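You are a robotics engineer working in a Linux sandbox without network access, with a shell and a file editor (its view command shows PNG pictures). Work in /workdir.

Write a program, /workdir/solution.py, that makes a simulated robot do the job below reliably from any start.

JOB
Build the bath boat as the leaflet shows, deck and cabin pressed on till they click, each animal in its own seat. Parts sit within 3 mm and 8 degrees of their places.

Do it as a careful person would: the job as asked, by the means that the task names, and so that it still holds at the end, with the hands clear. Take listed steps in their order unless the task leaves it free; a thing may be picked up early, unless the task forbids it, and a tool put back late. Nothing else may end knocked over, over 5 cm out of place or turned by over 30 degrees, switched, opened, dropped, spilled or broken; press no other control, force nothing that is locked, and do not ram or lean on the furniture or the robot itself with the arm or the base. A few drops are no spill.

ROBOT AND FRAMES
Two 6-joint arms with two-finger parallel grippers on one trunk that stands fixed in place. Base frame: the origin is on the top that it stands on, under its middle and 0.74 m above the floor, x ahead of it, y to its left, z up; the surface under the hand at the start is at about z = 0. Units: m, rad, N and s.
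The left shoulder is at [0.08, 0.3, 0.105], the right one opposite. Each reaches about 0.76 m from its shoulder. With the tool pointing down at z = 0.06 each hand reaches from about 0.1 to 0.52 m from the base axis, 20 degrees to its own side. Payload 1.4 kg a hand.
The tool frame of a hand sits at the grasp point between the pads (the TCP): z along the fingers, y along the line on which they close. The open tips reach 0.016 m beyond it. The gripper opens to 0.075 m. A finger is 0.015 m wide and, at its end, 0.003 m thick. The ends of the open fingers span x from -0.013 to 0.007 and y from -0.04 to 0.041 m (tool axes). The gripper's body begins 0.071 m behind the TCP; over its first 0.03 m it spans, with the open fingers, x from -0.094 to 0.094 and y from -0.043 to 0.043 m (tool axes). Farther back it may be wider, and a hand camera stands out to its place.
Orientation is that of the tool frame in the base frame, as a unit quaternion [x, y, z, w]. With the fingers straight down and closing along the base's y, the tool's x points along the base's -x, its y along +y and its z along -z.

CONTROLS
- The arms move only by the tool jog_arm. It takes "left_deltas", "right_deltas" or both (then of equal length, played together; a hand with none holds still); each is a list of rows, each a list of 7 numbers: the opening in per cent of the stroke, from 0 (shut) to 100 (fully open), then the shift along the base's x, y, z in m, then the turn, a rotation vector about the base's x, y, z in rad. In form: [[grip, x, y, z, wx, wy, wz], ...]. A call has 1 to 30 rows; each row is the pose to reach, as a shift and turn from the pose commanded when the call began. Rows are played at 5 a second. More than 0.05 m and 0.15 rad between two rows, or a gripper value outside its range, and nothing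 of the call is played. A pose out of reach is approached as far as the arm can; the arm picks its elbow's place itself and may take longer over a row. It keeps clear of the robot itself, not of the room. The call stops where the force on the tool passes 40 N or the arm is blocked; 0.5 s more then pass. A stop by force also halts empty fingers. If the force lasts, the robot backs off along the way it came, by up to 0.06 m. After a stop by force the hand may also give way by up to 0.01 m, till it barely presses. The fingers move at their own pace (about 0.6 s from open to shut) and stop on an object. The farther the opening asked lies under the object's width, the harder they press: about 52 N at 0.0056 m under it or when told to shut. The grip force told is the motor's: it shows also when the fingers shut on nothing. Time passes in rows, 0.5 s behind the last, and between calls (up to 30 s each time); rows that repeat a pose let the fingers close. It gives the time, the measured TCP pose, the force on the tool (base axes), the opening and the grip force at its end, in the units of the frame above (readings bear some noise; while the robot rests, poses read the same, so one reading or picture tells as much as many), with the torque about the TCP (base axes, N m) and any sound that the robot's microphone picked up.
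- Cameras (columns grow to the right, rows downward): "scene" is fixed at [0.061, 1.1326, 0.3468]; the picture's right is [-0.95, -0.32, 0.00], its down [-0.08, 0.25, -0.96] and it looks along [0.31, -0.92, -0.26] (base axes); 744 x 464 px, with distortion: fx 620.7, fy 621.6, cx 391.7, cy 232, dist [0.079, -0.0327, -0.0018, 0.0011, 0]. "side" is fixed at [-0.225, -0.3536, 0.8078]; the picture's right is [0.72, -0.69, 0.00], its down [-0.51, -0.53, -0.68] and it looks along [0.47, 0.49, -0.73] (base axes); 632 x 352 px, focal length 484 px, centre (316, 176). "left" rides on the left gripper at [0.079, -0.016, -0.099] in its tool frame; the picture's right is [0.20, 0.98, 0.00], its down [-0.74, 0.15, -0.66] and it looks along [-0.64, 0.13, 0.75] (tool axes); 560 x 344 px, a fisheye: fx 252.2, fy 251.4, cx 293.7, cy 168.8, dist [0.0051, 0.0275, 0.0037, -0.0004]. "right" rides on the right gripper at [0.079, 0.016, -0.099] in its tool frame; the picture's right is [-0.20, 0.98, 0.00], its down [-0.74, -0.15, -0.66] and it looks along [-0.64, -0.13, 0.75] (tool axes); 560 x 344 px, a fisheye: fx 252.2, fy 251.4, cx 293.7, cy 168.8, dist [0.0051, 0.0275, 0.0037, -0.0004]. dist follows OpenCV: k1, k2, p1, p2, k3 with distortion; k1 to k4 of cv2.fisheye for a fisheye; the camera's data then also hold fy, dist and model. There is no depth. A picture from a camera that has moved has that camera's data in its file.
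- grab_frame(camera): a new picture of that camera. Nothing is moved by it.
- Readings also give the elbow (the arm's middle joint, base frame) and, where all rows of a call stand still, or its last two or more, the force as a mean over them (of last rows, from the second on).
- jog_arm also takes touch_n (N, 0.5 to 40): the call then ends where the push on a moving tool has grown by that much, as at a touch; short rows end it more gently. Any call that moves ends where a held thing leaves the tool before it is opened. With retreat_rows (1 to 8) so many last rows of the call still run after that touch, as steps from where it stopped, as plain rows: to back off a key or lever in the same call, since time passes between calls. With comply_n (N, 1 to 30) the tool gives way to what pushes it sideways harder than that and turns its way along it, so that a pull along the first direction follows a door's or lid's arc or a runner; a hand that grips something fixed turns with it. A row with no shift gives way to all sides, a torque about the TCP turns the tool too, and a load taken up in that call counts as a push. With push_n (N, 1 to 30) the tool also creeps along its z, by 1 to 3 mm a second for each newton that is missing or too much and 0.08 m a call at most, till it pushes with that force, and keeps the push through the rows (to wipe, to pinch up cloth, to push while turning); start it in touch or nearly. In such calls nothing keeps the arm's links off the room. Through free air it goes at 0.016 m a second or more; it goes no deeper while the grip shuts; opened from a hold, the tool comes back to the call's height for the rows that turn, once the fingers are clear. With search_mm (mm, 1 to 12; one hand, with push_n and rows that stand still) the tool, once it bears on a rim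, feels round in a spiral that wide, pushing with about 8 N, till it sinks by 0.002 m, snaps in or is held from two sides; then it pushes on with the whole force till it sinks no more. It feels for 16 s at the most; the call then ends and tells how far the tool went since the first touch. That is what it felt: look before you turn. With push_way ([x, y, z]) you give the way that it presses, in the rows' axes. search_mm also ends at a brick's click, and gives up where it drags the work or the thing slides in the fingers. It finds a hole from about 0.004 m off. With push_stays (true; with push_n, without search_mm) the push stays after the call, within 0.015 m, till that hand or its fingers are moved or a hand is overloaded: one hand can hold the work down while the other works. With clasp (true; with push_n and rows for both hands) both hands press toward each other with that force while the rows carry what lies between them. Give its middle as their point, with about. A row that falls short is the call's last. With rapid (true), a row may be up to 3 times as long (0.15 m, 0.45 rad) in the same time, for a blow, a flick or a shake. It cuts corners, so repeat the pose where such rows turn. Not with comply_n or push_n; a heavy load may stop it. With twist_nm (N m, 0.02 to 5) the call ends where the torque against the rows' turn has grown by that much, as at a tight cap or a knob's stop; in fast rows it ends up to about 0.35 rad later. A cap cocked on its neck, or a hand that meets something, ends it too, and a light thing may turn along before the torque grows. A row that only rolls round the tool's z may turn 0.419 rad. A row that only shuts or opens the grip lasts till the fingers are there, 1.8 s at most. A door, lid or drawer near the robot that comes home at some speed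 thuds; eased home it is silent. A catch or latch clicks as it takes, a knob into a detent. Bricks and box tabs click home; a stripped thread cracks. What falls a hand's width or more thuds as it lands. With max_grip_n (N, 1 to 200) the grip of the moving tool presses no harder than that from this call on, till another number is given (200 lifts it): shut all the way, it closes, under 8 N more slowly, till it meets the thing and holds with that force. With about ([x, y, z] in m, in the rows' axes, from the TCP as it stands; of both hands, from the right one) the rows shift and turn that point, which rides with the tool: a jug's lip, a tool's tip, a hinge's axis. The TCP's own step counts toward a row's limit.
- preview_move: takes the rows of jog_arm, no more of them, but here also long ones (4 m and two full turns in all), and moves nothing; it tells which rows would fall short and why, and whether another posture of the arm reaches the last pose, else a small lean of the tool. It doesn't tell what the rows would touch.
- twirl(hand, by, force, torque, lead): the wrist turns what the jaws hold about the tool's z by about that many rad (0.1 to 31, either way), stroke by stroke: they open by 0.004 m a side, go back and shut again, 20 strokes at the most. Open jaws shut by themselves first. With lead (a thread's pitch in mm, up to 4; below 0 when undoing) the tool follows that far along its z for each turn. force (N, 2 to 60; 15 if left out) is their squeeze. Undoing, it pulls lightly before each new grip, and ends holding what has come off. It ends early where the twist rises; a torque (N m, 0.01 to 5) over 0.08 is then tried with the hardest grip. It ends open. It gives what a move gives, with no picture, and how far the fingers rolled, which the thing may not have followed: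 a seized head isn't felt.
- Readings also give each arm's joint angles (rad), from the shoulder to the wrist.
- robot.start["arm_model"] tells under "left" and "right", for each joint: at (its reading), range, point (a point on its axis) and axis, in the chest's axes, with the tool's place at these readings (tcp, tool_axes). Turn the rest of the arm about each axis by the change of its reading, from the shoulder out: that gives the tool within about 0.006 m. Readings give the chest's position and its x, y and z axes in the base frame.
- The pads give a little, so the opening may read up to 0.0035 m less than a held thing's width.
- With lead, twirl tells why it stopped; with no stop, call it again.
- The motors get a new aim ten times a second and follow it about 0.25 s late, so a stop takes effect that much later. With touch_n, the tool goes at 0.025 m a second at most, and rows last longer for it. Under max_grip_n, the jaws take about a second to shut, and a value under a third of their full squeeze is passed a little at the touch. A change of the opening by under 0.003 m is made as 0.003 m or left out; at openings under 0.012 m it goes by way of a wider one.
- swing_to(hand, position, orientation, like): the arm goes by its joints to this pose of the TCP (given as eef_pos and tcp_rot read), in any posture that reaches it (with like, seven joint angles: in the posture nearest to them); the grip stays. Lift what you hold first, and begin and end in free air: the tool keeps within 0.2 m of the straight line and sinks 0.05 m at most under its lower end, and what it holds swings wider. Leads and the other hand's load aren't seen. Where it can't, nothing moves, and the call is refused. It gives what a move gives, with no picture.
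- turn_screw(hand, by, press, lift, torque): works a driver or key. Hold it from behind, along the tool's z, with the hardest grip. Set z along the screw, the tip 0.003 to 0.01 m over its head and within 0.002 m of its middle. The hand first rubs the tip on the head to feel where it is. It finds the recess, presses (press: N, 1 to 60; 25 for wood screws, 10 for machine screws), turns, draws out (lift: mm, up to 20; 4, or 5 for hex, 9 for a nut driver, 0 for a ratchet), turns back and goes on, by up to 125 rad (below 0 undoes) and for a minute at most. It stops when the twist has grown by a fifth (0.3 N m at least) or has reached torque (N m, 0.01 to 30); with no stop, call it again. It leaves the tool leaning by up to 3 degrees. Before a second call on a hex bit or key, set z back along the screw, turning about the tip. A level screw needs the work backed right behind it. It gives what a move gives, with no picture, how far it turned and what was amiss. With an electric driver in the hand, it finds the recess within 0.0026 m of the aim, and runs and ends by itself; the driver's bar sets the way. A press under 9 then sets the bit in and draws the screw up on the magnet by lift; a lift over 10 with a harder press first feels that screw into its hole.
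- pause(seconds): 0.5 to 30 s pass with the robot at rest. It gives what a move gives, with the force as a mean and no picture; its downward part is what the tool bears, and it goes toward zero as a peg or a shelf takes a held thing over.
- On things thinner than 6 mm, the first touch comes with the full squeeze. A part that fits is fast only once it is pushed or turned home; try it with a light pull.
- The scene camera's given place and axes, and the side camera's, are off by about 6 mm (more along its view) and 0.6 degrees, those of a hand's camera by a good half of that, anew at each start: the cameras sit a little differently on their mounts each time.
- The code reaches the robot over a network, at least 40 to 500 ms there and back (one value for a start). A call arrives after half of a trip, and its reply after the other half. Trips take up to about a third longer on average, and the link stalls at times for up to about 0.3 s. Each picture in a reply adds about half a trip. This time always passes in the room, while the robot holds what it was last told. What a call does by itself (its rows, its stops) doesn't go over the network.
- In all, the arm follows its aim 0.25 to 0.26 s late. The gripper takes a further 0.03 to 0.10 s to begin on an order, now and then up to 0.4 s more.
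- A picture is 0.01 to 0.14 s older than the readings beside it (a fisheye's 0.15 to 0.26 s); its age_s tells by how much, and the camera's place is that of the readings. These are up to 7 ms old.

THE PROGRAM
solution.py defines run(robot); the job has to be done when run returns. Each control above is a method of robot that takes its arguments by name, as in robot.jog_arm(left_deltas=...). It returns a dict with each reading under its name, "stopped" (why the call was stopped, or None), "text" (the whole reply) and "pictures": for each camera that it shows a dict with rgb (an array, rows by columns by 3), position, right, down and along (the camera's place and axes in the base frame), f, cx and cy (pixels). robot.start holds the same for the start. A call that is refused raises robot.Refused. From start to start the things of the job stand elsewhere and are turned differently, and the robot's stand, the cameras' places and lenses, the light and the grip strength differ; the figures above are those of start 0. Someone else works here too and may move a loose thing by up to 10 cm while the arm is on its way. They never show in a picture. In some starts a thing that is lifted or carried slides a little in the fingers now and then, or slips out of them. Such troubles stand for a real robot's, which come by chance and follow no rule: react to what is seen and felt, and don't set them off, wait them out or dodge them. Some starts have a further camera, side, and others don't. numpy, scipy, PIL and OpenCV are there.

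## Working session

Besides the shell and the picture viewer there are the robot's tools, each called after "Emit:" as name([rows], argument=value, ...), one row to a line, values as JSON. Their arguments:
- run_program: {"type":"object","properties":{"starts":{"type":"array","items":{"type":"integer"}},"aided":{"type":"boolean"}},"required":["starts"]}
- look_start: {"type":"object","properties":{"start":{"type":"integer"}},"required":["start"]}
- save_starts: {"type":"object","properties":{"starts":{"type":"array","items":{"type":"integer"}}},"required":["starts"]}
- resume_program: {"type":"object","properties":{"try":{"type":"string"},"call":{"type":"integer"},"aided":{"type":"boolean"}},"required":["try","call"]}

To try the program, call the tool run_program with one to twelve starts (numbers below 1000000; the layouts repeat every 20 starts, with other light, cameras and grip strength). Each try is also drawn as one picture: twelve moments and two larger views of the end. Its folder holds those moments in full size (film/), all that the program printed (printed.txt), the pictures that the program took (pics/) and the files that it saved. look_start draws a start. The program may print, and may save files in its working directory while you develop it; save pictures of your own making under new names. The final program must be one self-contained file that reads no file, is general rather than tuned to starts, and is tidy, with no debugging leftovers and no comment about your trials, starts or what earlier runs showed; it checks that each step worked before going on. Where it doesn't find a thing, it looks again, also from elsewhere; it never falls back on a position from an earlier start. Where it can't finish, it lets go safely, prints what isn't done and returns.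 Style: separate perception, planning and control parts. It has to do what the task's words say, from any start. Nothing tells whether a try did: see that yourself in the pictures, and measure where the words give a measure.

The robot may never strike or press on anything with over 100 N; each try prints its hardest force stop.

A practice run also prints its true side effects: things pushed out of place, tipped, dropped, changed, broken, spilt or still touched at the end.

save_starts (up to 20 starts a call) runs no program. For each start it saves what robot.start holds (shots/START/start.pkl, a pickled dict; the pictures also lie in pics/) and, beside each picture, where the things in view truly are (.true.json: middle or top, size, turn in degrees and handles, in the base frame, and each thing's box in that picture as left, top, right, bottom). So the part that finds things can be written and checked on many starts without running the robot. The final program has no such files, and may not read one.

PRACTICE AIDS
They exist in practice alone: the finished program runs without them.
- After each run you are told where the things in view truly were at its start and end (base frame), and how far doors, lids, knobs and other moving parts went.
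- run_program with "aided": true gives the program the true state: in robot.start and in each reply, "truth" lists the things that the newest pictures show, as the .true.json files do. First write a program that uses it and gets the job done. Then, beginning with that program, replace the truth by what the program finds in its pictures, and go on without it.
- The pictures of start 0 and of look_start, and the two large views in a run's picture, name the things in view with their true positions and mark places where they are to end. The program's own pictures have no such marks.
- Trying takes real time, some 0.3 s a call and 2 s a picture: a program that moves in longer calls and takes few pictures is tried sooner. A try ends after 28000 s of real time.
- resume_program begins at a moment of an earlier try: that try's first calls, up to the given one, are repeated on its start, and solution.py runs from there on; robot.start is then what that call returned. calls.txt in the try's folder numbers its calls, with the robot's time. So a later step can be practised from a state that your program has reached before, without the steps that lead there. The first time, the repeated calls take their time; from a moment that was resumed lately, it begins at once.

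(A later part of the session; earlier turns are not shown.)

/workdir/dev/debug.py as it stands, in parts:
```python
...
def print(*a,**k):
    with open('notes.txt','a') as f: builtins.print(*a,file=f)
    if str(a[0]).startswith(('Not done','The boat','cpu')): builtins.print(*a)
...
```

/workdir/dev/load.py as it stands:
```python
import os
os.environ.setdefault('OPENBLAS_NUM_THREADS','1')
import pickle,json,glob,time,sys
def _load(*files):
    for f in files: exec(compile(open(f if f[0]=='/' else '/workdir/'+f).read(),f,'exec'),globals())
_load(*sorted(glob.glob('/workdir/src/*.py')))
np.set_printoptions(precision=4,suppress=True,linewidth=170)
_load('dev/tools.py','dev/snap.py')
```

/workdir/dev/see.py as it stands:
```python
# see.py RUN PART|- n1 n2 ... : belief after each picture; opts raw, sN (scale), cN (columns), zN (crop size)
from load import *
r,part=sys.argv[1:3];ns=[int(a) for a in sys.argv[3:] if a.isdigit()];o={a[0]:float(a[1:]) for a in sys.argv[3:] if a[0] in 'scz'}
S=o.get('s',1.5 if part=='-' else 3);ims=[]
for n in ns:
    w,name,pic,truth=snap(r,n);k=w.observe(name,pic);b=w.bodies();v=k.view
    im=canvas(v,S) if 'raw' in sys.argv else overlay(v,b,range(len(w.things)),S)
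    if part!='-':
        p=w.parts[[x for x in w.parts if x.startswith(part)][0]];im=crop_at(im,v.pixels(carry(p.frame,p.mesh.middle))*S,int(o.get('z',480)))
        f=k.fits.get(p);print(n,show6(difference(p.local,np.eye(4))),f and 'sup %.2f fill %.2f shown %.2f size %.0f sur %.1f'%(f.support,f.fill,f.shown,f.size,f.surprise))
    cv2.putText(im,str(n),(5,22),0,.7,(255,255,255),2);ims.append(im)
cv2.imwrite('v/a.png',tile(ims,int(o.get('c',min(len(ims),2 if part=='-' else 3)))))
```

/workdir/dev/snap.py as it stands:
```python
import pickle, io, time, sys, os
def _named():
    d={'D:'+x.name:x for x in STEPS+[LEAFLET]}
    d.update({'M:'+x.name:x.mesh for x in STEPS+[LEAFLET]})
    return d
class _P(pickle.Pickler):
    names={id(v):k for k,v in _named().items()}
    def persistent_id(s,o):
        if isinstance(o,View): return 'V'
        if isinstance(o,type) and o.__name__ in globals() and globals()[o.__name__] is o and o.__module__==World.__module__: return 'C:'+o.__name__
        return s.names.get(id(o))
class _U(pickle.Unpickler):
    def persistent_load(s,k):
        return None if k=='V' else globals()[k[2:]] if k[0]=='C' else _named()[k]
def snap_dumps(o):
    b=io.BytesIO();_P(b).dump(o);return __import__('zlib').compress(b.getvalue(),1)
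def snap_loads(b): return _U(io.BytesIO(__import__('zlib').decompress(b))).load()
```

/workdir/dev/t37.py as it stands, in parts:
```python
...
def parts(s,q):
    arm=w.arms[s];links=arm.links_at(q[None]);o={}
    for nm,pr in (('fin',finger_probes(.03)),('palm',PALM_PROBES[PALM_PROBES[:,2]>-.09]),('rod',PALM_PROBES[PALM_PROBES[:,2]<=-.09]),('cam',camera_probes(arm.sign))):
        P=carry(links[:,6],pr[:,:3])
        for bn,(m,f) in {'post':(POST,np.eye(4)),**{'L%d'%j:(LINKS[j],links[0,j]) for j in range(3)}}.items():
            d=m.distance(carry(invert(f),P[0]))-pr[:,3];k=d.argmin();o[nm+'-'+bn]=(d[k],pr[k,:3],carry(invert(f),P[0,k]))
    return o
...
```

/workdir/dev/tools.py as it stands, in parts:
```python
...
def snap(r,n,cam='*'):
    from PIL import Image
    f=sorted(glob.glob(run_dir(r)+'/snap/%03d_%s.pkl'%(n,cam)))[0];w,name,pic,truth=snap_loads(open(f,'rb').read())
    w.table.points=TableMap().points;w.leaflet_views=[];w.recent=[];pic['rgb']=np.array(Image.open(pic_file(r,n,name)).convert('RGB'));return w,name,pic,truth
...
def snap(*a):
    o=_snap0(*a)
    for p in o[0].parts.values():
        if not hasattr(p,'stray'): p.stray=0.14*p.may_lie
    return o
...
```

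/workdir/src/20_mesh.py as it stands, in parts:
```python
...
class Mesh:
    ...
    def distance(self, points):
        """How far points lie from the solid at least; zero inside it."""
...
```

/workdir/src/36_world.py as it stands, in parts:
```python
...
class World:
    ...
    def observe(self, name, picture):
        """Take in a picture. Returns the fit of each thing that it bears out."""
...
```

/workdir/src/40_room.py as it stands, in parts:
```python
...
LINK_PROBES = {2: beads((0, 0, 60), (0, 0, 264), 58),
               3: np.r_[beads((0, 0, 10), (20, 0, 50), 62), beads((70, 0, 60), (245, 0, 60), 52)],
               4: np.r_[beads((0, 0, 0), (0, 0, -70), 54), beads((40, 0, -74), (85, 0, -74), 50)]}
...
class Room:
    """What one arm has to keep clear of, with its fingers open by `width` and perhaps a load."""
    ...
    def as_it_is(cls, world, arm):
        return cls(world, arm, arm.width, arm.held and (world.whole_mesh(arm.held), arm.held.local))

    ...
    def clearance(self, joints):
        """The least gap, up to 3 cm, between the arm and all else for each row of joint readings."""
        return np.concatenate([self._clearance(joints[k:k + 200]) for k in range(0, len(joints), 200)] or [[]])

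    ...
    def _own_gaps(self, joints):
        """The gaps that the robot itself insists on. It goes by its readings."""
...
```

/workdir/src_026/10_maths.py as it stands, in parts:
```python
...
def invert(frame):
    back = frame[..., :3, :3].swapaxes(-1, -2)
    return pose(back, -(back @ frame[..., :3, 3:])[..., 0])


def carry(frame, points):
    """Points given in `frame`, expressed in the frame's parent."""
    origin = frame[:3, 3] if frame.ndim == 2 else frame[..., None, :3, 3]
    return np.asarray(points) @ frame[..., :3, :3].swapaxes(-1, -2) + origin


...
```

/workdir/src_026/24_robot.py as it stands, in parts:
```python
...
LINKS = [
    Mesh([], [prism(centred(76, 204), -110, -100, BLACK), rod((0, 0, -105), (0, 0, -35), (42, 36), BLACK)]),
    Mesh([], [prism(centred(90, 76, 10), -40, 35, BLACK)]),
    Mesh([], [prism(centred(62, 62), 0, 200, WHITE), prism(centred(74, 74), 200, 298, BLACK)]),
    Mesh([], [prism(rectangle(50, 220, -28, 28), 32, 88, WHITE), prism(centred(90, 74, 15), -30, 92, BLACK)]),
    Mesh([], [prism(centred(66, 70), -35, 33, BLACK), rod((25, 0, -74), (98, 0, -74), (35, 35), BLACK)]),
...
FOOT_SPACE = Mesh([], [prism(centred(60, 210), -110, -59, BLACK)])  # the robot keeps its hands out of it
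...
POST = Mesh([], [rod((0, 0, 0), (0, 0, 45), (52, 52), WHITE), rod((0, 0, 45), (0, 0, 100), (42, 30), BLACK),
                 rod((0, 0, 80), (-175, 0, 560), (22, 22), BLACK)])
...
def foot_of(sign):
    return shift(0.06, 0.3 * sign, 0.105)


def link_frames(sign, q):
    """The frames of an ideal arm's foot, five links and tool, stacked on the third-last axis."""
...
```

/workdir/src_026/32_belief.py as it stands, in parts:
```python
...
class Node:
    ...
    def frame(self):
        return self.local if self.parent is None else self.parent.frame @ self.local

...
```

```bash
cd /workdir; cat src/50_driver.py; sed -n 1,110p src/40_room.py
```

```text
# ======================================================================================
# Control: the motors
# ======================================================================================


class Setback(Exception):
    """Something didn't go as planned; the step is taken up again from what is then seen."""

    def __init__(self, reason, gravity=1):
        super().__init__(reason)
        self.gravity = gravity


MISHAPS = (Setback, ValueError, IndexError, RuntimeError, cv2.error)  # with what a poor picture can lead to


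class Driver:
    """Moves the arms through joint readings, commanding each joint ahead by its friction."""

    FRICTION = np.array([5.4, 7.6, 11.5, 1, 3.5, 9.3]) / 1000  # how far a joint trails its command
    LOAD_FRICTION = np.array([0, 1.36, 0, 6.5, 6.2, 0]) / 1000  # and how much more for each N m on it
    SAG = np.array([0, -2, -1.7, -8.5, 7.5, 0]) / 1000  # how far it trails whichever way it runs
    STIFFNESS = np.array([80, 80, 80, 10, 10, 10])  # N m / rad
    RUN_UP = np.array([9, 20, 18, 18, 12, 9]) / 1000  # how far a joint must run to stop as expected

    def __init__(self, robot, world):
        self.robot, self.world = robot, world
        self.commands = {side: arm.joints for side, arm in world.arms.items()}
        self.grips = dict.fromkeys(SIDES, 100.0)
        self.ways = {side: np.zeros(6) for side in SIDES}  # the way in which each joint is driven
        self.runs = {side: np.ones(6) for side in SIDES}  # the same in the last approach
        self.sags = dict.fromkeys(SIDES, self.SAG)  # as learnt in this posture
        self.practice = dict.fromkeys(SIDES, 0)  # from how many approaches
        self.reply, self.heard = robot.start, ""

    def friction(self, arm):
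        return self.FRICTION + self.LOAD_FRICTION * np.abs(arm.torques)

    def lead(self, arm, ways):
        """How far ahead of its goal each joint is commanded when it runs a given way."""
        return self.sags[arm.side] + ways * self.friction(arm)

    def look(self, camera):
        return self.world.observe(camera, self.robot.grab_frame(camera=camera)["pictures"][camera])

    def send(self, arm, commands):
        """Play joint commands; a stop before their end is a setback."""
        if np.isnan(commands).any():
            raise Setback("a pose is out of reach")
        rows = [self.commands[arm.side]]
        for command in commands:
            rows += list(self._steps(arm.sign, rows[-1], command))
        for begin in range(1, len(rows), 20):
            tools = ideal_tool(arm.sign, np.array(rows[begin - 1:begin + 20]))
            deltas = np.c_[np.full(len(tools) - 1, self.grips[arm.side]), difference(tools[1:], tools[0])]
            try:
                self.reply = self.robot.jog_arm(**{arm.side + "_deltas": deltas.tolist()})
            except self.robot.Refused as refusal:
                raise Setback(f"a move of the {arm.side} arm was refused") from refusal
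            self.heard += str(self.reply.get("heard", ""))
            self.commands[arm.side] = rows[begin + len(deltas) - 1]
            self._take_reply(arm)

    def _take_reply(self, arm):
        """Keep track of what the arms are commanded to, also where a move didn't run to its end."""
        joints, asked = World.joints_in(self.reply, arm.side), self.commands[arm.side]
        if self.reply["stopped"]:
            self.commands = {side: World.joints_in(self.reply, side) for side in SIDES}
        elif "out of reach" in self.reply["text"]:
            self.commands[arm.side] = np.clip(asked, joints + self.lead(arm, -1), joints + self.lead(arm, 1))
        self.world.read(self.reply, self.commands)
        if arm.held and arm.width < arm.grip - 3 * MM:
            raise Setback(f"the {arm.held.name} has slipped out")
        if self.reply["stopped"]:
            raise Setback(f"the {arm.side} arm was stopped")
        if np.abs(asked - self.commands[arm.side]).max() > 0.02:
            arm.balks.append(joints)
            raise Setback(f"the {arm.side} arm fell short", 0.5)

    @staticmethod
    def _steps(sign, start, end):
        for count in itertools.count(2):
            rows = np.linspace(start, end, count)
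            tools = ideal_tool(sign, rows)
            steps = difference(tools[1:], tools[:-1])
            if norm(steps[:, :3]).max() < 0.042 and norm(steps[:, 3:]).max() < 0.125:
                return rows[1:]

    def follow(self, arm, rows):
        """Move through rows of readings."""
        ways, commands = self.ways[arm.side], []
        for step, row in zip(np.diff(rows, axis=0, prepend=arm.joints[None]), rows):
            ways[:] = np.where(np.abs(step) > 1e-4, np.sign(step), ways)
            commands.append(row + self.lead(arm, ways))
        self.send(arm, commands + commands[-1:])

    def travel(self, arm, goal, floor):
        """Go to a posture round all that is in the way. Tells whether there was a way."""
        room = Room.as_it_is(self.world, arm)
        for margin in (0.02, 0.012, 0.006, 0.003) if np.isfinite(goal).all() else ():
            route = room.route(arm.joints, goal, floor * margin / 0.02, margin)
            if route is not None:
                self.sags[arm.side], self.practice[arm.side] = self.SAG, 0
                self.follow(arm, np.concatenate([np.linspace(a, b, int(norm((b - a) * JOINT_PACE) / 0.04) + 2)[1:]
                                                 for a, b in zip(route, route[1:])]))
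                return True
        return False

    @staticmethod
    def line(arm, start, end, shares, ways):
        """The readings that take the tool along a straight line."""
        step = difference(end, start)
        return np.array([arm.fine_joints_for(nudge(start, share * step), ways) for share in shares])

    def glide(self, arm, end):
        """Move the tool in a straight line from where it is."""
        count = int(norm(end[:3, 3] - arm.frame[:3, 3]) / 0.007) + 2
        shares = np.r_[0, 0.02, np.linspace(0, 1, count)[1:]]
        rows = self.line(arm, arm.frame, end, shares, arm.drive)
        self.follow(arm, (rows - np.outer(1 - shares, rows[0] - arm.joints))[1:])

    def approach(self, arm, start, end, straight=0.0, learn=True):
        """Ease from `start` to `end`, each joint running one way, and learn from where it stops.

        Joints that have little to do take a run-up, which is over `straight` before the end.
        """
        side, length = arm.side, norm(end[:3, 3] - start[:3, 3])
        rates = (arm.joints_for(end) - arm.joints_for(start)) / length
        self.runs[side] = ways = np.where(np.abs(rates) > 0.15, np.sign(rates), self.runs[side])
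        times = np.linspace(0, 1, int(length / 0.007) + 7)
        shares = times ** 2 * (3 - 2 * times)
        rows = self.line(arm, start, end, shares, ways)
        run_up = np.maximum(self.RUN_UP - ways * (rows[-1] - rows[0]), 0)
        rows -= np.outer(np.maximum(1 - shares / (1 - straight / length), 0), ways * run_up)
        rows = ways * np.minimum.accumulate((ways * rows)[::-1])[::-1]
        count = int(norm(start[:3, 3] - arm.frame[:3, 3]) / 0.008) + 1
        back = self.line(arm, arm.frame, start, np.arange(1, count) / count, -ways).reshape(-1, 6)
        self.ways[side] = ways.copy()
        self.send(arm, [*(back + self.lead(arm, -ways * (np.abs(rates) > 0.15))),
                        *(rows[0] + self.lead(arm, share * ways) for share in (-1, -1, 0.5)),
                        *(np.r_[rows[1:], rows[-1:]] + self.lead(arm, ways))])
        if learn:
            self.practice[side] += 1
            overrun = np.clip(arm.joints - rows[-1], -0.02, 0.02)
            note("overrun", (overrun * 1000).round(), ways, show6(joint_twists(arm.sign, arm.links) @ overrun))
            chance = np.clip(overrun, -0.006, 0.006) * min(1 - 1 / (1 + self.practice[side]), 0.65)
            self.sags[side] = self.sags[side] - overrun + chance

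    def carry_on(self, arm, start, end):
        """Go on along the line of the last approach, into touch or not."""
        ways = self.runs[arm.side]
        count = int(norm(end[:3, 3] - start[:3, 3]) / 0.002) + 2
        rows = self.line(arm, start, end, np.r_[np.linspace(0, 1, count)[1:], 1, 1], ways)
        self.send(arm, rows + self.lead(arm, ways))

    def press(self, arm, point, force):
        """Bear straight down through a point, commanding each joint ahead by its share of the load."""
        load = -force * UP
        torques = np.r_[load, np.cross(point - arm.links[6, :3, 3], load)] @ joint_twists(arm.sign, arm.links)
        bend = torques / self.STIFFNESS
        goal = arm.joints + bend + self.lead(arm, np.clip(bend / self.friction(arm), -1, 1))
        self.send(arm, [*np.linspace(self.commands[arm.side], goal, 4)[1:], goal, goal])

    def relax(self, arm):
        """Stop pressing, and stay."""
        self.ways[arm.side] = np.zeros(6)
        self.send(arm, np.linspace(self.commands[arm.side], arm.joints + self.lead(arm, 0), 3)[1:])

    def set_fingers(self, arm, width):
        self.grips[arm.side] = float(np.clip(100 * width / STROKE, 0, 100))
        self.send(arm, [self.commands[arm.side]])
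# ======================================================================================
# Planning: clearance and paths
# ======================================================================================


def probes_on(mesh, spacing, margin, chosen=lambda points: slice(None)):
    """Small balls (x, y, z, radius) that cover a mesh. Spacing and margin are in mm."""
    points = mesh.skin(spacing * MM / 2)
    points = thinned(points[chosen(points)], spacing * MM)
    return np.c_[points, np.full(len(points), margin * MM)]


def beads(start, end, radius):
    count = int(norm(np.subtract(end, start)) / radius) + 2
    return np.c_[np.linspace(start, end, count), np.full(count, radius)] * MM


LINK_PROBES = {2: beads((0, 0, 60), (0, 0, 264), 58),
               3: np.r_[beads((0, 0, 10), (20, 0, 50), 62), beads((70, 0, 60), (245, 0, 60), 52)],
               4: np.r_[beads((0, 0, 0), (0, 0, -70), 54), beads((40, 0, -74), (85, 0, -74), 50)]}
FINGER_PROBES = [np.r_[probes_on(mesh, 3, 0, lambda points: points[:, 2] > 0),
                       probes_on(mesh, 6, 1, lambda points: np.abs(points[:, 2] + 0.013) < 0.013),
                       probes_on(mesh, 11, 3, lambda points: points[:, 2] < -0.026)] for mesh in FINGERS]
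PALM_PROBES = probes_on(PALM, 22, 7)
TALLEST_PART = 0.075
TIGHT, AMPLE = 1 * MM, 4 * MM  # the least gap that a hand may leave, and one that is enough
JOINT_PACE = np.array([0.4, 0.4, 0.3, 0.2, 0.17, 0.08])  # about how far (m) each joint moves the hand


def finger_probes(width):
    return np.concatenate([probes + [0, sign * width / 2, 0, 0] for probes, sign in zip(FINGER_PROBES, BOTH)])


def camera_probes(sign):
    return beads((-10, -16 * sign, -112), (87, -16 * sign, -108), 19)


@functools.lru_cache(32)
def load_probes(mesh):
    return probes_on(mesh, 3 + mesh.radius / MM / 15, 1)


def gaps_to(mesh, frame, points, radii, within=0.03):
    """For each set of balls, the least gap to a body, which may have a frame for each set."""
    centre = carry(frame, mesh.middle[None])
    near = norm(points - centre) < mesh.radius + radii + within
    gaps = np.full(near.shape, within)
    if near.any():
        back = invert(frame)
        local = carry(back, points[near]) if frame.ndim == 2 else carry(back, points)[near]
        gaps[near] = mesh.distance(local) - np.broadcast_to(radii, near.shape)[near]
    return np.minimum(gaps.min(-1), within)


def guarded(gaps, margin, least=None):
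    """Gaps less a margin, into which they may reach down to `least`: within it they count for little."""
    least = margin / 5 if least is None else least
    return np.maximum(gaps - margin, np.minimum((gaps - least) / ((margin - least) / AMPLE + 1), AMPLE))


class Room:
    """What one arm has to keep clear of, with its fingers open by `width` and perhaps a load."""

    def __init__(self, world, arm, width, load=None, without=()):
        self.arm, self.world = arm, world
        self.hand = np.r_[finger_probes(width), PALM_PROBES, camera_probes(arm.sign)]
        if load is not None:
            mesh, in_tool = load
            self.hand = np.r_[self.hand, np.c_[carry(in_tool, load_probes(mesh)[:, :3]), load_probes(mesh)[:, 3]]]
        self.bodies = [(thing.mesh, thing.frame, 0.025 * (thing is world.leaflet))
                       for thing in world.things if thing not in without and thing.root.parent is not arm]
        self.bodies += [(guess.mesh, guess.frame, 0.005) for guess in world.guesses if guess.evidence > 0.8
                        and all(norm(guess.frame[:2, 3] - thing.frame[:2, 3]) > 0.03 for thing in world.things)]
        self.bodies += [(POST, np.eye(4), 0.02)]
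        for other in world.arms.values():
            if other in without:
                self.bodies += [(SHOULDER_SPACE, other.links[0], 0.015)] * (other is not arm)
            elif other is not arm:
                self.avoid(other.links)

    @classmethod
    def as_it_is(cls, world, arm):
        return cls(world, arm, arm.width, arm.held and (world.whole_mesh(arm.held), arm.held.local))

    def avoid(self, links):
        """Keep clear of the other arm with its links at these frames."""
        self.bodies += [(mesh, frame, 0.025) for mesh, frame in zip(LINKS, links)] + [(HAND_SPACE, links[6], 0.015)]

    def clearance(self, joints):
        """The least gap, up to 3 cm, between the arm and all else for each row of joint readings."""
        return np.concatenate([self._clearance(joints[k:k + 200]) for k in range(0, len(joints), 200)] or [[]])

    def _clearance(self, joints):
        links = self.arm.links_at(joints)
        hand = carry(links[:, 6], self.hand[:, :3])
        points = np.concatenate([hand] + [carry(links[:, k], probes[:, :3])
                                          for k, probes in LINK_PROBES.items()], 1)
        radii = np.concatenate([self.hand, *LINK_PROBES.values()])[:, 3]
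        gaps = [np.min(points[..., 2] - radii, 1), guarded(np.min(self.world.before_wall(points) - radii, 1), 0.02)]
        low, high = points.min((0, 1)) - 0.12, points.max((0, 1)) + 0.12
        for mesh, frame, margin in self.bodies:
            middle = carry(frame, mesh.middle)
            if norm(middle - np.clip(middle, low, high)) < mesh.radius:
                gaps.append(guarded(gaps_to(mesh, frame, points, radii, 0.03 + margin), margin))
        return np.min(gaps + self._own_gaps(joints), 0)

    def _own_gaps(self, joints):
        """The gaps that the robot itself insists on. It goes by its readings."""
        links, probes = link_frames(self.arm.sign, joints), self.hand[self.hand[:, 2] > -0.13]
        hand = carry(links[:, 6], probes[:, :3])
```

```bash
cd /workdir/dev; sed -n 110,180p ../src/40_room.py; python3 - <<'E'
from load import *
log=pickle.load(open('/workdir/runs/030_start177/log.pkl','rb'))
for n,name,kw,r in log:
    if 97<=n<=146 and name=='jog_arm':
        s='left' if 'left_deltas' in kw else 'right'
        t=r['text'].split('\n')[0][:230]
        print(n,s[0],len(kw[s+'_deltas']),np.round(r[s+'_eef_pos'],3),np.round(r[s+'_wrist_force']),np.round(r[s+'_joint angles'],2)[[0,1,3,4,5,6]],t if r['stopped'] or 'reach' in r['text'] else '')
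E
```

```text
        hand = carry(links[:, 6], probes[:, :3])

        def gaps(mesh, frame):
            return gaps_to(mesh, frame, hand, probes[:, 3], 0.05)

        return [*(guarded(gaps(FOOT_SPACE, foot_of(sign)), 0.022, -0.006) for sign in BOTH),
                *(guarded(gaps(LINKS[k], links[:, k]), 0.015, -0.008) for k in (1, 2)),
                gaps(LINKS[3], links[:, 3])]

    def heights(self, joints):
        tools = self.arm.links_at(joints)[:, 6]
        return np.min(tools[:, 2, :3] @ self.hand[:, :3].T, 1) + tools[:, 2, 3]

    def way_out(self, tool, way, gap):
        """How far the tool has to go one way from a pose to have that much room, or the most."""
        distances = np.arange(0, 0.09, 0.003)
        joints = self.arm.joints_for(pose(tool[:3, :3], tool[:3, 3] + np.outer(distances, way)))
        gaps = self.clearance(joints[np.logical_and.accumulate(np.isfinite(joints[:, 0]))])
        return distances[np.argmax(np.minimum(gaps, gap))] if len(gaps) else 0.0

    def route(self, start, goal, floor, margin):
        """Waypoints of a short path that keeps away from things and soon gets above `floor`, or None."""
        ends = np.array([start, goal])
        gaps, heights = np.minimum(self.clearance(ends), margin), self.heights(ends) - 0.01
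        if gaps[1] < -1 * MM:
            return None
        gaps -= np.clip(0.4 * np.abs(gaps), 0.6 * MM, 3 * MM)

        def passable(joints):
            away = norm((joints[:, None] - ends) * JOINT_PACE)
            return ((self.heights(joints) > np.minimum(floor, np.min(heights + 0.4 * away, 1)))
                    & (self.clearance(joints) > np.minimum(margin, np.min(gaps + 7.5 * margin * away, 1))))

        nodes = np.r_[ends, detours(start, goal)]
        nodes = nodes[passable(nodes)]
        lengths = norm((nodes[:, None] - nodes) * JOINT_PACE) + 0.01
        checked = np.zeros(lengths.shape, bool)
        for _ in range(400):
            before = dijkstra(lengths, indices=1, return_predecessors=True)[1]
            if before[0] < 0:
                return None
            path = [0]
            while path[-1] != 1:
                path.append(before[path[-1]])
            leg = next((leg for leg in zip(path, path[1:]) if not checked[leg]), None)
            if leg is None:
                return nodes[path]
            checked[leg] = checked[leg[::-1]] = True
            way = np.linspace(*nodes[list(leg)], int(norm((nodes[leg[0]] - nodes[leg[1]]) * JOINT_PACE) / 0.01) + 2)
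            blocked = way[~passable(way)]
            if len(blocked):
                lengths += 0.05 * ~checked * (lengths > 0) * (legs_miss(nodes, blocked[len(blocked) // 2]) < 0.05)
                lengths[leg] = lengths[leg[::-1]] = 0
        return None


def legs_miss(nodes, posture):
    """By how much the straight way between each two nodes misses a posture."""
    starts, ways = (nodes - posture) * JOINT_PACE, (nodes[:, None] - nodes) * JOINT_PACE
    shares = np.clip(-np.sum(starts * ways, -1) / (norm(ways) ** 2 + 1e-12), 0, 1)
    return norm(starts + shares[..., None] * ways)


def detours(start, goal, count=70):
    """Postures to go by: along the straight way, but raised, drawn in or turned."""
    share = np.clip(RANDOM.uniform(-0.5, 1.5, (count, 1)), 0, 1)
    size = np.linspace(0.1, 1, count)[:, None]
    raised = RANDOM.random((count, 1)) * [0, -0.5, -0.5, 0.7, 0, 0]
    drawn_in = RANDOM.random((count, 1)) ** 2 * [0, -1, 1, 0, 0, 0]
    turned = RANDOM.standard_normal((count, 6)) * [0.15, 0, 0, 0.25, 0.2, 0.5] * size
    return np.clip(start + share * (goal - start) + size * (raised + drawn_in + turned), SAFE_LOW, SAFE_HIGH)
97 r 20 [ 0.105 -0.176  0.132] [1. 2. 1.] [ 0.96 -0.41  2.13  1.43  1.49  0.52] 
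98 r 7 [ 0.099 -0.203  0.071] [-0.  3. 24.] [ 0.96 -0.42  2.39  1.25  1.54  0.42] 
100 r 13 [ 0.098 -0.205  0.068] [ 1.  2. 34.] [ 0.96 -0.43  2.4   1.25  1.53  0.39] 
102 r 15 [ 0.098 -0.204  0.072] [1. 0. 8.] [ 0.96 -0.44  2.39  1.26  1.52  0.38] time_s: 316.5
103 l 2 [0.179 0.705 0.168] [ 1. -0. -1.] [-1.31  0.47  1.07  1.26  1.53  0.09] 
104 r 2 [ 0.099 -0.204  0.072] [ 0.  0. 12.] [ 0.96 -0.43  2.39  1.26  1.53  0.38] 
105 r 12 [ 0.11  -0.206  0.126] [-2. -1. -2.] [ 0.92 -0.4   2.16  1.48  1.56  0.33] 
106 l 1 [0.179 0.706 0.169] [-1. -1. -1.] [-1.31  0.47  1.07  1.26  1.53  0.09] 
107 r 18 [ 0.231 -0.325  0.217] [-2.  1. -4.] [-0.04 -0.48  1.81  1.43  1.63 -0.19] 
108 l 20 [0.475 0.416 0.16 ] [5. 2. 2.] [-0.35  0.42  1.2   1.12  1.28 -0.39] 
109 l 20 [ 0.386 -0.004  0.16 ] [ 4. -2.  2.] [ 0.61  0.37  1.32  1.01  1.   -0.88] 
110 l 14 [ 0.133 -0.187  0.054] [-0.  0.  2.] [ 1.26  0.61  1.4   0.76  0.86 -1.19] 
112 l 11 [ 0.127 -0.192  0.05 ] [0. 2. 2.] [ 1.28  0.62  1.41  0.72  0.85 -1.18] 
114 l 12 [ 0.114 -0.2    0.038] [0. 0. 2.] [ 1.31  0.65  1.42  0.66  0.85 -1.13] 
116 l 1 [ 0.114 -0.2    0.038] [1. 2. 2.] [ 1.31  0.65  1.42  0.66  0.85 -1.13] 
117 l 5 [ 0.114 -0.2    0.038] [-0.  2.  1.] [ 1.31  0.65  1.42  0.66  0.85 -1.13] time_s: 358.2
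118 l 2 [ 0.113 -0.2    0.038] [1. 1. 1.] [ 1.31  0.65  1.42  0.66  0.85 -1.13] time_s: 359.1
119 l 5 [ 0.113 -0.2    0.038] [1. 1. 1.] [ 1.31  0.65  1.42  0.66  0.85 -1.13] time_s: 360.1
120 r 2 [ 0.234 -0.327  0.218] [-0. -1.  2.] [-0.04 -0.47  1.8   1.42  1.65 -0.19] 
121 l 20 [ 0.355 -0.005  0.205] [ 1. -2.  1.] [ 0.9   0.02  1.68  0.63  1.7  -0.53] 
122 l 15 [0.401 0.124 0.048] [-0. -0.  2.] [0.58 0.02 2.32 0.02 1.92 0.43] 
124 l 13 [0.413 0.122 0.038] [-2.  0.  6.] [ 0.58  0.08  2.31 -0.04  1.95  0.45] 
125 l 12 [0.42  0.116 0.037] [-2.  2.  8.] [ 0.59  0.1   2.31 -0.11  1.98  0.44] 
126 l 4 [0.422 0.115 0.037] [-2.  2.  9.] [ 0.59  0.11  2.31 -0.13  1.98  0.44] 
127 l 2 [0.426 0.114 0.039] [-0.  0. 11.] [ 0.58  0.1   2.36 -0.22  1.95  0.44] 
128 l 1 [0.427 0.113 0.04 ] [-0.  0.  3.] [ 0.58  0.1   2.36 -0.23  1.94  0.44] time_s: 384.0
129 l 2 [0.425 0.11  0.044] [-1.  3. 15.] [ 0.58  0.08  2.41 -0.31  1.93  0.44] 
130 l 8 [0.388 0.118 0.05 ] [ 3. -1. -1.] [ 0.62 -0.08  2.56 -0.32  1.96  0.48] 
131 l 2 [0.382 0.124 0.054] [ 3. -2. -0.] [ 0.61 -0.13  2.62 -0.37  1.94  0.5 ] 
132 r 2 [ 0.235 -0.328  0.217] [ 1. -1.  2.] [-0.03 -0.47  1.81  1.41  1.66 -0.19] 
133 l 1 [0.382 0.125 0.054] [ 2. -2. -1.] [ 0.61 -0.13  2.62 -0.37  1.94  0.51] 
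134 l 20 [0.446 0.13  0.035] [-5.  2.  0.] [0.36 0.56 1.45 0.9  1.53 0.34] 
136 l 14 [0.444 0.129 0.032] [-0.  3.  7.] [0.35 0.59 1.43 0.93 1.49 0.38] 
138 l 14 [0.446 0.122 0.03 ] [-0.  4. 16.] [0.36 0.6  1.41 0.94 1.49 0.39] 
140 l 14 [0.444 0.108 0.019] [ 3. -0. 15.] [0.39 0.66 1.36 0.96 1.49 0.4 ] 
142 l 15 [0.443 0.117 0.022] [ 3. -0.  2.] [0.35 0.66 1.36 0.96 1.39 0.23] time_s: 415.0
143 l 2 [0.442 0.115 0.021] [-5.  2.  0.] [0.36 0.67 1.34 0.99 1.41 0.23] 
144 l 6 [0.443 0.116 0.044] [-2.  2. -2.] [0.37 0.67 1.25 1.09 1.43 0.22] 
145 r 2 [ 0.235 -0.329  0.216] [-1.  0. -1.] [-0.03 -0.48  1.82  1.41  1.66 -0.19] 
146 l 1 [0.444 0.117 0.045] [-1.  1. -1.] [0.37 0.67 1.24 1.09 1.43 0.21] 
```

```bash
cd /workdir/dev; python3 see.py 030_start177 - 99 101 123 137 s1.3
```

```text
    recovered lion [-0.3 -3.3 -0.9 | 0.1 -0.1 1.3]
    recovered aft funnel [-3.7 -3.6 -0.1 | -0.0 -0.0 -7.5]
```

View /workdir/dev/v/a.png

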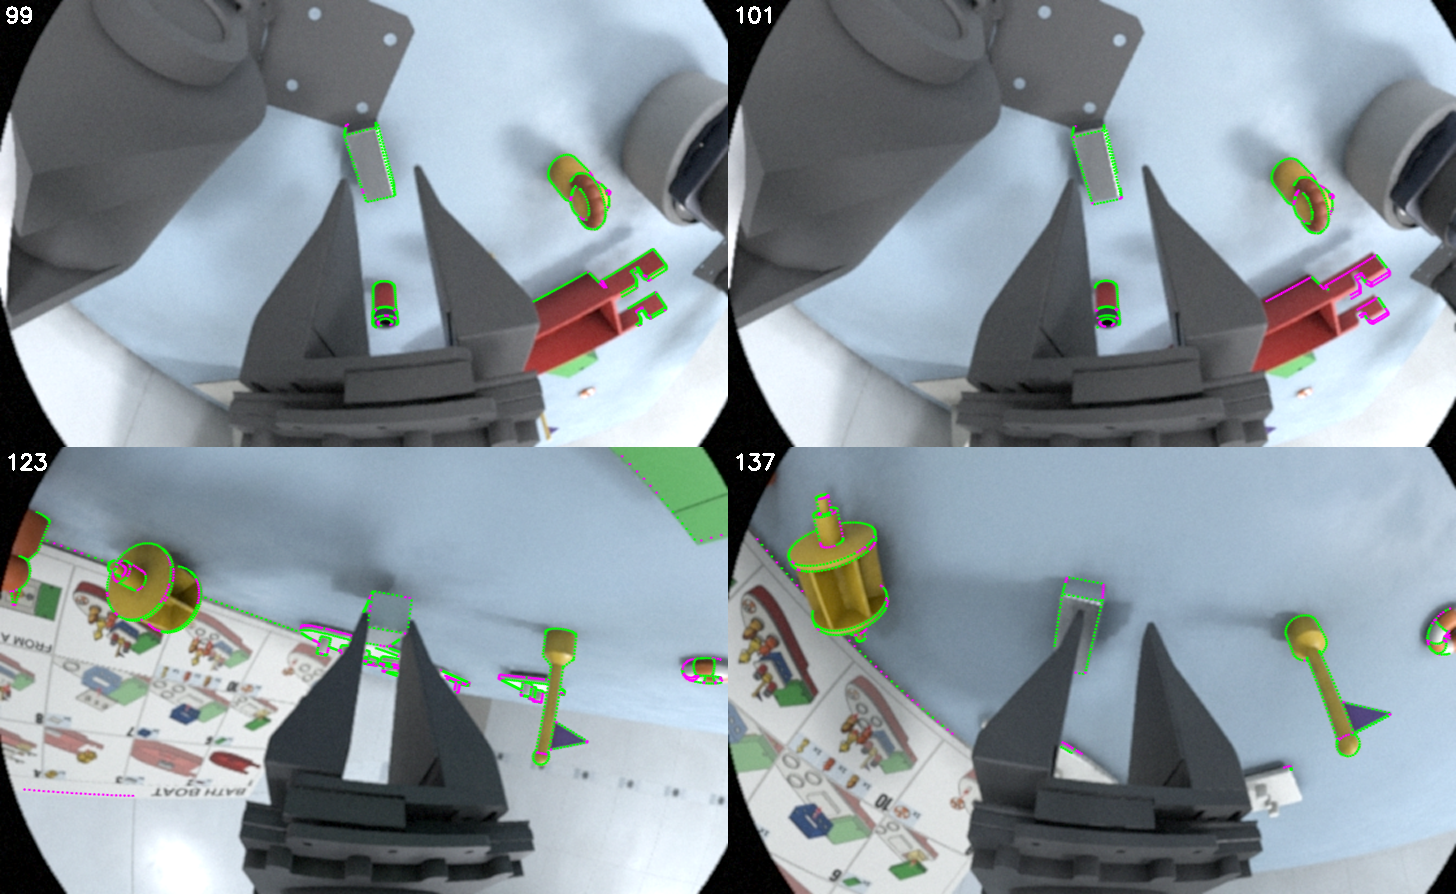

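```bash
cd /workdir/dev; cat ../src/24_robot.py; cat > t92.py <<'E'
from load import *
import load;load.note=lambda *a:0
for n,side in ((99,'right'),(101,'right'),(123,'left')):
    w,cam,pic,truth=snap('030_start177',n);w.observe(cam,pic);arm=w.arms[side]
    room=Room.as_it_is(w,arm);j=arm.joints[None]
    print(n,arm.joints.round(3),'clear',room.clearance(j),'own',np.round(room._own_gaps(j),4).ravel())
    for nm,links in (('read',link_frames(arm.sign,arm.joints)),('true',arm.links)):
        hand=carry(links[6],room.hand[:,:3]);out=[]
        for name,mesh,fr in [('foot',FOOT_SPACE,foot_of(arm.sign))]+[('L%d'%k,LINKS[k],links[k]) for k in range(4)]+[('post',POST,np.eye(4))]+[(t.name,t.mesh,t.frame) for t in w.things if not t.held]:
            d=mesh.distance(carry(invert(fr),hand))-room.hand[:,3];k=d.argmin()
            if d[k]<0.03: out.append('%s %.1f at %s'%(name,d[k]*1000,(room.hand[k,:3]*1000).round()))
        print('  ',nm,out)
    pts=np.concatenate([carry(arm.links[k],p[:,:3]) for k,p in LINK_PROBES.items()]);rad=np.concatenate(list(LINK_PROBES.values()))[:,3]
    print('   links low',(pts[:,2]-rad).min().round(3),[(t.name,(t.mesh.distance(carry(invert(t.frame),pts))-rad).min().round(3)) for t in w.things if (t.mesh.distance(carry(invert(t.frame),pts))-rad).min()<0.03])
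    print([ (x['name'],x['centre']) for x in truth if 'hood' in x['name'] or 'ballast' in x['name']],w.parts['hood'].frame[:3,3])
E
python3 t92.py
```

```text
# ======================================================================================
# Models: the robot
# ======================================================================================

SIDES = {"left": 1, "right": -1}
UPPER_ARM, FOREARM, ELBOW_RISE, WRIST_DROP = 0.264, 0.245, 0.06, 0.074
WRIST_TO_TOOL = np.array([0.044, 0, 0.1663])
JOINT_LOW = np.array([-2.583, -1.535, 0.035, -1.535, 0.035, -2.059])
JOINT_HIGH = np.array([3.019, 2.059, 3.054, 1.535, 3.106, 2.059])
SAFE_LOW = np.array([-2.5, -1.0, 0.55, -1.43, 0.4, -1.95])
SAFE_HIGH = np.array([2.5, 1.95, 2.85, 1.47, 2.75, 1.95])
STROKE = 0.075
FINGER_TIP = 0.0157

FINGER_SECTIONS = [  # z, front and back x, inner and outer y at the front, inner y at the back
    (-56.7, 4.8, -80, 3.8, 25.3, 3.8), (-50.2, 4.8, -65.7, 3.2, 25.1, 3.8),
    (-11.2, 6.7, -29.2, 0.7, 7.1, 0.6), (15.7, 6.1, -5.5, -0.1, 2.7, -0.2)]


def finger_mesh(sign):
    return Mesh([loft([[(back, sign * heel, z), (front, sign * inner, z), (front, sign * outer, z),
                        (back, sign * (heel + outer) / 2, z)]
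                       for z, front, back, inner, outer, heel in FINGER_SECTIONS], BLACK)])


FINGERS = [finger_mesh(sign) for sign in BOTH]
PALM = Mesh([], [prism(rectangle(-94, 4, -64, 64), -84, -54, BLACK),
                 rod((-44, 0, -84), (-44, 0, -195), (31, 31), BLACK)])
HAND_SPACE = Mesh([], [prism(rectangle(-94, 100, -64, 64), -125, -50, BLACK), *PALM.vague,
                       prism(rectangle(-65, 8, -64, 64), -50, 16, BLACK)])
LINKS = [
    Mesh([], [prism(centred(76, 204), -110, -100, BLACK), rod((0, 0, -105), (0, 0, -35), (42, 36), BLACK)]),
    Mesh([], [prism(centred(90, 76, 10), -40, 35, BLACK)]),
    Mesh([], [prism(centred(62, 62), 0, 200, WHITE), prism(centred(74, 74), 200, 298, BLACK)]),
    Mesh([], [prism(rectangle(50, 220, -28, 28), 32, 88, WHITE), prism(centred(90, 74, 15), -30, 92, BLACK)]),
    Mesh([], [prism(centred(66, 70), -35, 33, BLACK), rod((25, 0, -74), (98, 0, -74), (35, 35), BLACK)]),
]
FOOT_SPACE = Mesh([], [prism(centred(60, 210), -110, -59, BLACK)])  # the robot keeps its hands out of it
SHOULDER_SPACE = Mesh([], [*LINKS[0].vague, rod((0, 0, -40), (0, 0, 130), (75, 90), BLACK, 12)])
POST = Mesh([], [rod((0, 0, 0), (0, 0, 45), (52, 52), WHITE), rod((0, 0, 45), (0, 0, 100), (42, 30), BLACK),
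                 rod((0, 0, 80), (-175, 0, 560), (22, 22), BLACK)])


@functools.lru_cache(8)
def gripper_mesh(width):
    return Mesh([placed(mesh.solids[0], np.eye(3), (0, sign * width / 2 / MM, 0))
                 for mesh, sign in zip(FINGERS, BOTH)])


def foot_of(sign):
    return shift(0.06, 0.3 * sign, 0.105)


def link_frames(sign, q):
    """The frames of an ideal arm's foot, five links and tool, stacked on the third-last axis."""
    q = np.moveaxis(np.asarray(q), -1, 0)
    steps = [pose(rot_z(-sign * q[0])), pose(rot_y(q[1]), (0.02, 0, 0)),
             pose(rot_y(q[2] - np.pi / 2), (0, 0, UPPER_ARM)),
             pose(rot_y(q[3] - np.pi / 2), (FOREARM, 0, ELBOW_RISE)),
             pose(rot_x(sign * (q[4] - np.pi / 2)), (0, 0, -WRIST_DROP)),
             pose(rot_z(sign * q[5])) @ pose(DOWN) @ pose(None, WRIST_TO_TOOL)]
    foot = np.broadcast_to(foot_of(sign), steps[0].shape)
    return np.stack(list(itertools.accumulate(steps, np.matmul, initial=foot)), -3)


def ideal_tool(sign, q):
    return link_frames(sign, q)[..., 6, :, :]


def ideal_joints(sign, tool):
    """The joints that take an ideal arm's tool to a pose; NaN where it is too far."""
    wrist = tool[..., :3, 3] - tool[..., :3, :3] @ WRIST_TO_TOOL - foot_of(sign)[:3, 3]
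    bearing = np.arctan2(wrist[..., 1], wrist[..., 0])
    turn = rot_z(-bearing) @ tool[..., :3, :3] @ DOWN
    pitch = np.arctan2(turn[..., 0, 2], turn[..., 2, 2])
    out = norm(wrist[..., :2]) - 0.02 + WRIST_DROP * np.sin(pitch)
    up = wrist[..., 2] + WRIST_DROP * np.cos(pitch)
    lower_arm = math.hypot(FOREARM, ELBOW_RISE)
    cosine = (out ** 2 + up ** 2 - UPPER_ARM ** 2 - lower_arm ** 2) / (2 * UPPER_ARM * lower_arm)
    bend = np.arccos(np.where(np.abs(cosine) < 1, cosine, np.nan))
    shoulder = np.arctan2(out, up) - np.arctan2(lower_arm * np.sin(bend),
                                                UPPER_ARM + lower_arm * cosine)
    elbow = bend + math.atan2(ELBOW_RISE, FOREARM)
    return np.stack([-sign * bearing, shoulder, elbow, wrap(pitch + np.pi - shoulder - elbow),
                     np.pi / 2 - sign * np.arcsin(np.clip(turn[..., 1, 2], -1, 1)),
                     sign * np.arctan2(turn[..., 1, 0], turn[..., 1, 1])], -1)


def joint_twists(sign, frames):
    """How each joint moves and turns the tool: a 6 x 6 matrix with a column for each."""
    axes = np.array([-sign * frames[1, :3, 2], frames[2, :3, 1], frames[3, :3, 1],
                     frames[4, :3, 1], sign * frames[5, :3, 0], -sign * frames[6, :3, 2]])
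    pivots = frames[[1, 2, 3, 4, 5, 5], :3, 3]
    return np.c_[np.cross(axes, frames[6, :3, 3] - pivots), axes].T


def gravity_torques(sign, q):
    """The torque (N m) that the arm's own weight puts on each joint."""
    frames = link_frames(sign, q)
    twists, tool = joint_twists(sign, frames), frames[6, :3, 3]
    shoulder, elbow, forearm_end, wrist = frames[2:6, :3, 3]
    loads = [((shoulder + elbow) / 2, 1.4), ((elbow + forearm_end) / 2, 1.0),
             ((forearm_end + wrist) / 2, 0.45), (wrist, 0.4), (carry(frames[6], (-0.03, 0, -0.1)), 0.8)]
    torques = np.zeros(6)
    for last, (centre, mass) in enumerate(loads, 2):
        weight = -9.81 * mass * UP
        torques[:last] += (np.r_[weight, np.cross(centre - tool, weight)] @ twists)[:last]
    return torques


99 [ 0.963 -0.426  2.391  1.253  1.541  0.417] clear [0.0019] own [0.028  0.0019 0.0033 0.0046 0.05  ]
   read ['foot 9.5 at [ 6. 14. 16.]', 'L1 14.1 at [  4. -64. -54.]', 'L2 19.6 at [  71.   16. -109.]', 'L3 19.4 at [ -22.  -22. -195.]']
   true ['foot 14.0 at [ 6. 14. 16.]', 'L1 25.9 at [  4. -64. -54.]', 'L2 18.2 at [  87.   16. -108.]', 'L3 20.0 at [ -13.    0. -195.]']
   links low 0.104 []
[('ballast weight', [0.105, -0.195, 0.008]), ('wheel hood', [0.271, 0.131, 0.008])] [0.2786 0.1314 0.0002]
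101 [ 0.963 -0.428  2.403  1.247  1.534  0.392] clear [0.0016] own [0.028  0.0016 0.0032 0.0037 0.05  ]
   read ['foot 7.1 at [ 0. 15. 16.]', 'L1 13.7 at [  4. -64. -54.]', 'L2 16.8 at [  87.   16. -108.]', 'L3 19.4 at [ -22.  -22. -195.]']
   true ['foot 12.0 at [ 6. 14. 16.]', 'L1 24.7 at [  71.   16. -109.]', 'L2 15.1 at [  87.   16. -108.]', 'L3 20.0 at [ -13.    0. -195.]']
   links low 0.105 []
[('ballast weight', [0.105, -0.195, 0.008]), ('wheel hood', [0.271, 0.131, 0.008])] [0.2787 0.1317 0.0002]
123 [0.582 0.015 2.319 0.017 1.924 0.437] clear [0.0097] own [0.028 0.028 0.035 0.035 0.05 ]
   read ['hood 20.8 at [  87.  -16. -108.]']
   true ['hood 18.6 at [  87.  -16. -108.]']
   links low 0.104 []
[('ballast weight', [0.431, 0.128, 0.018]), ('wheel hood', [0.271, 0.131, 0.008])] [0.2787 0.1316 0.0002]
```

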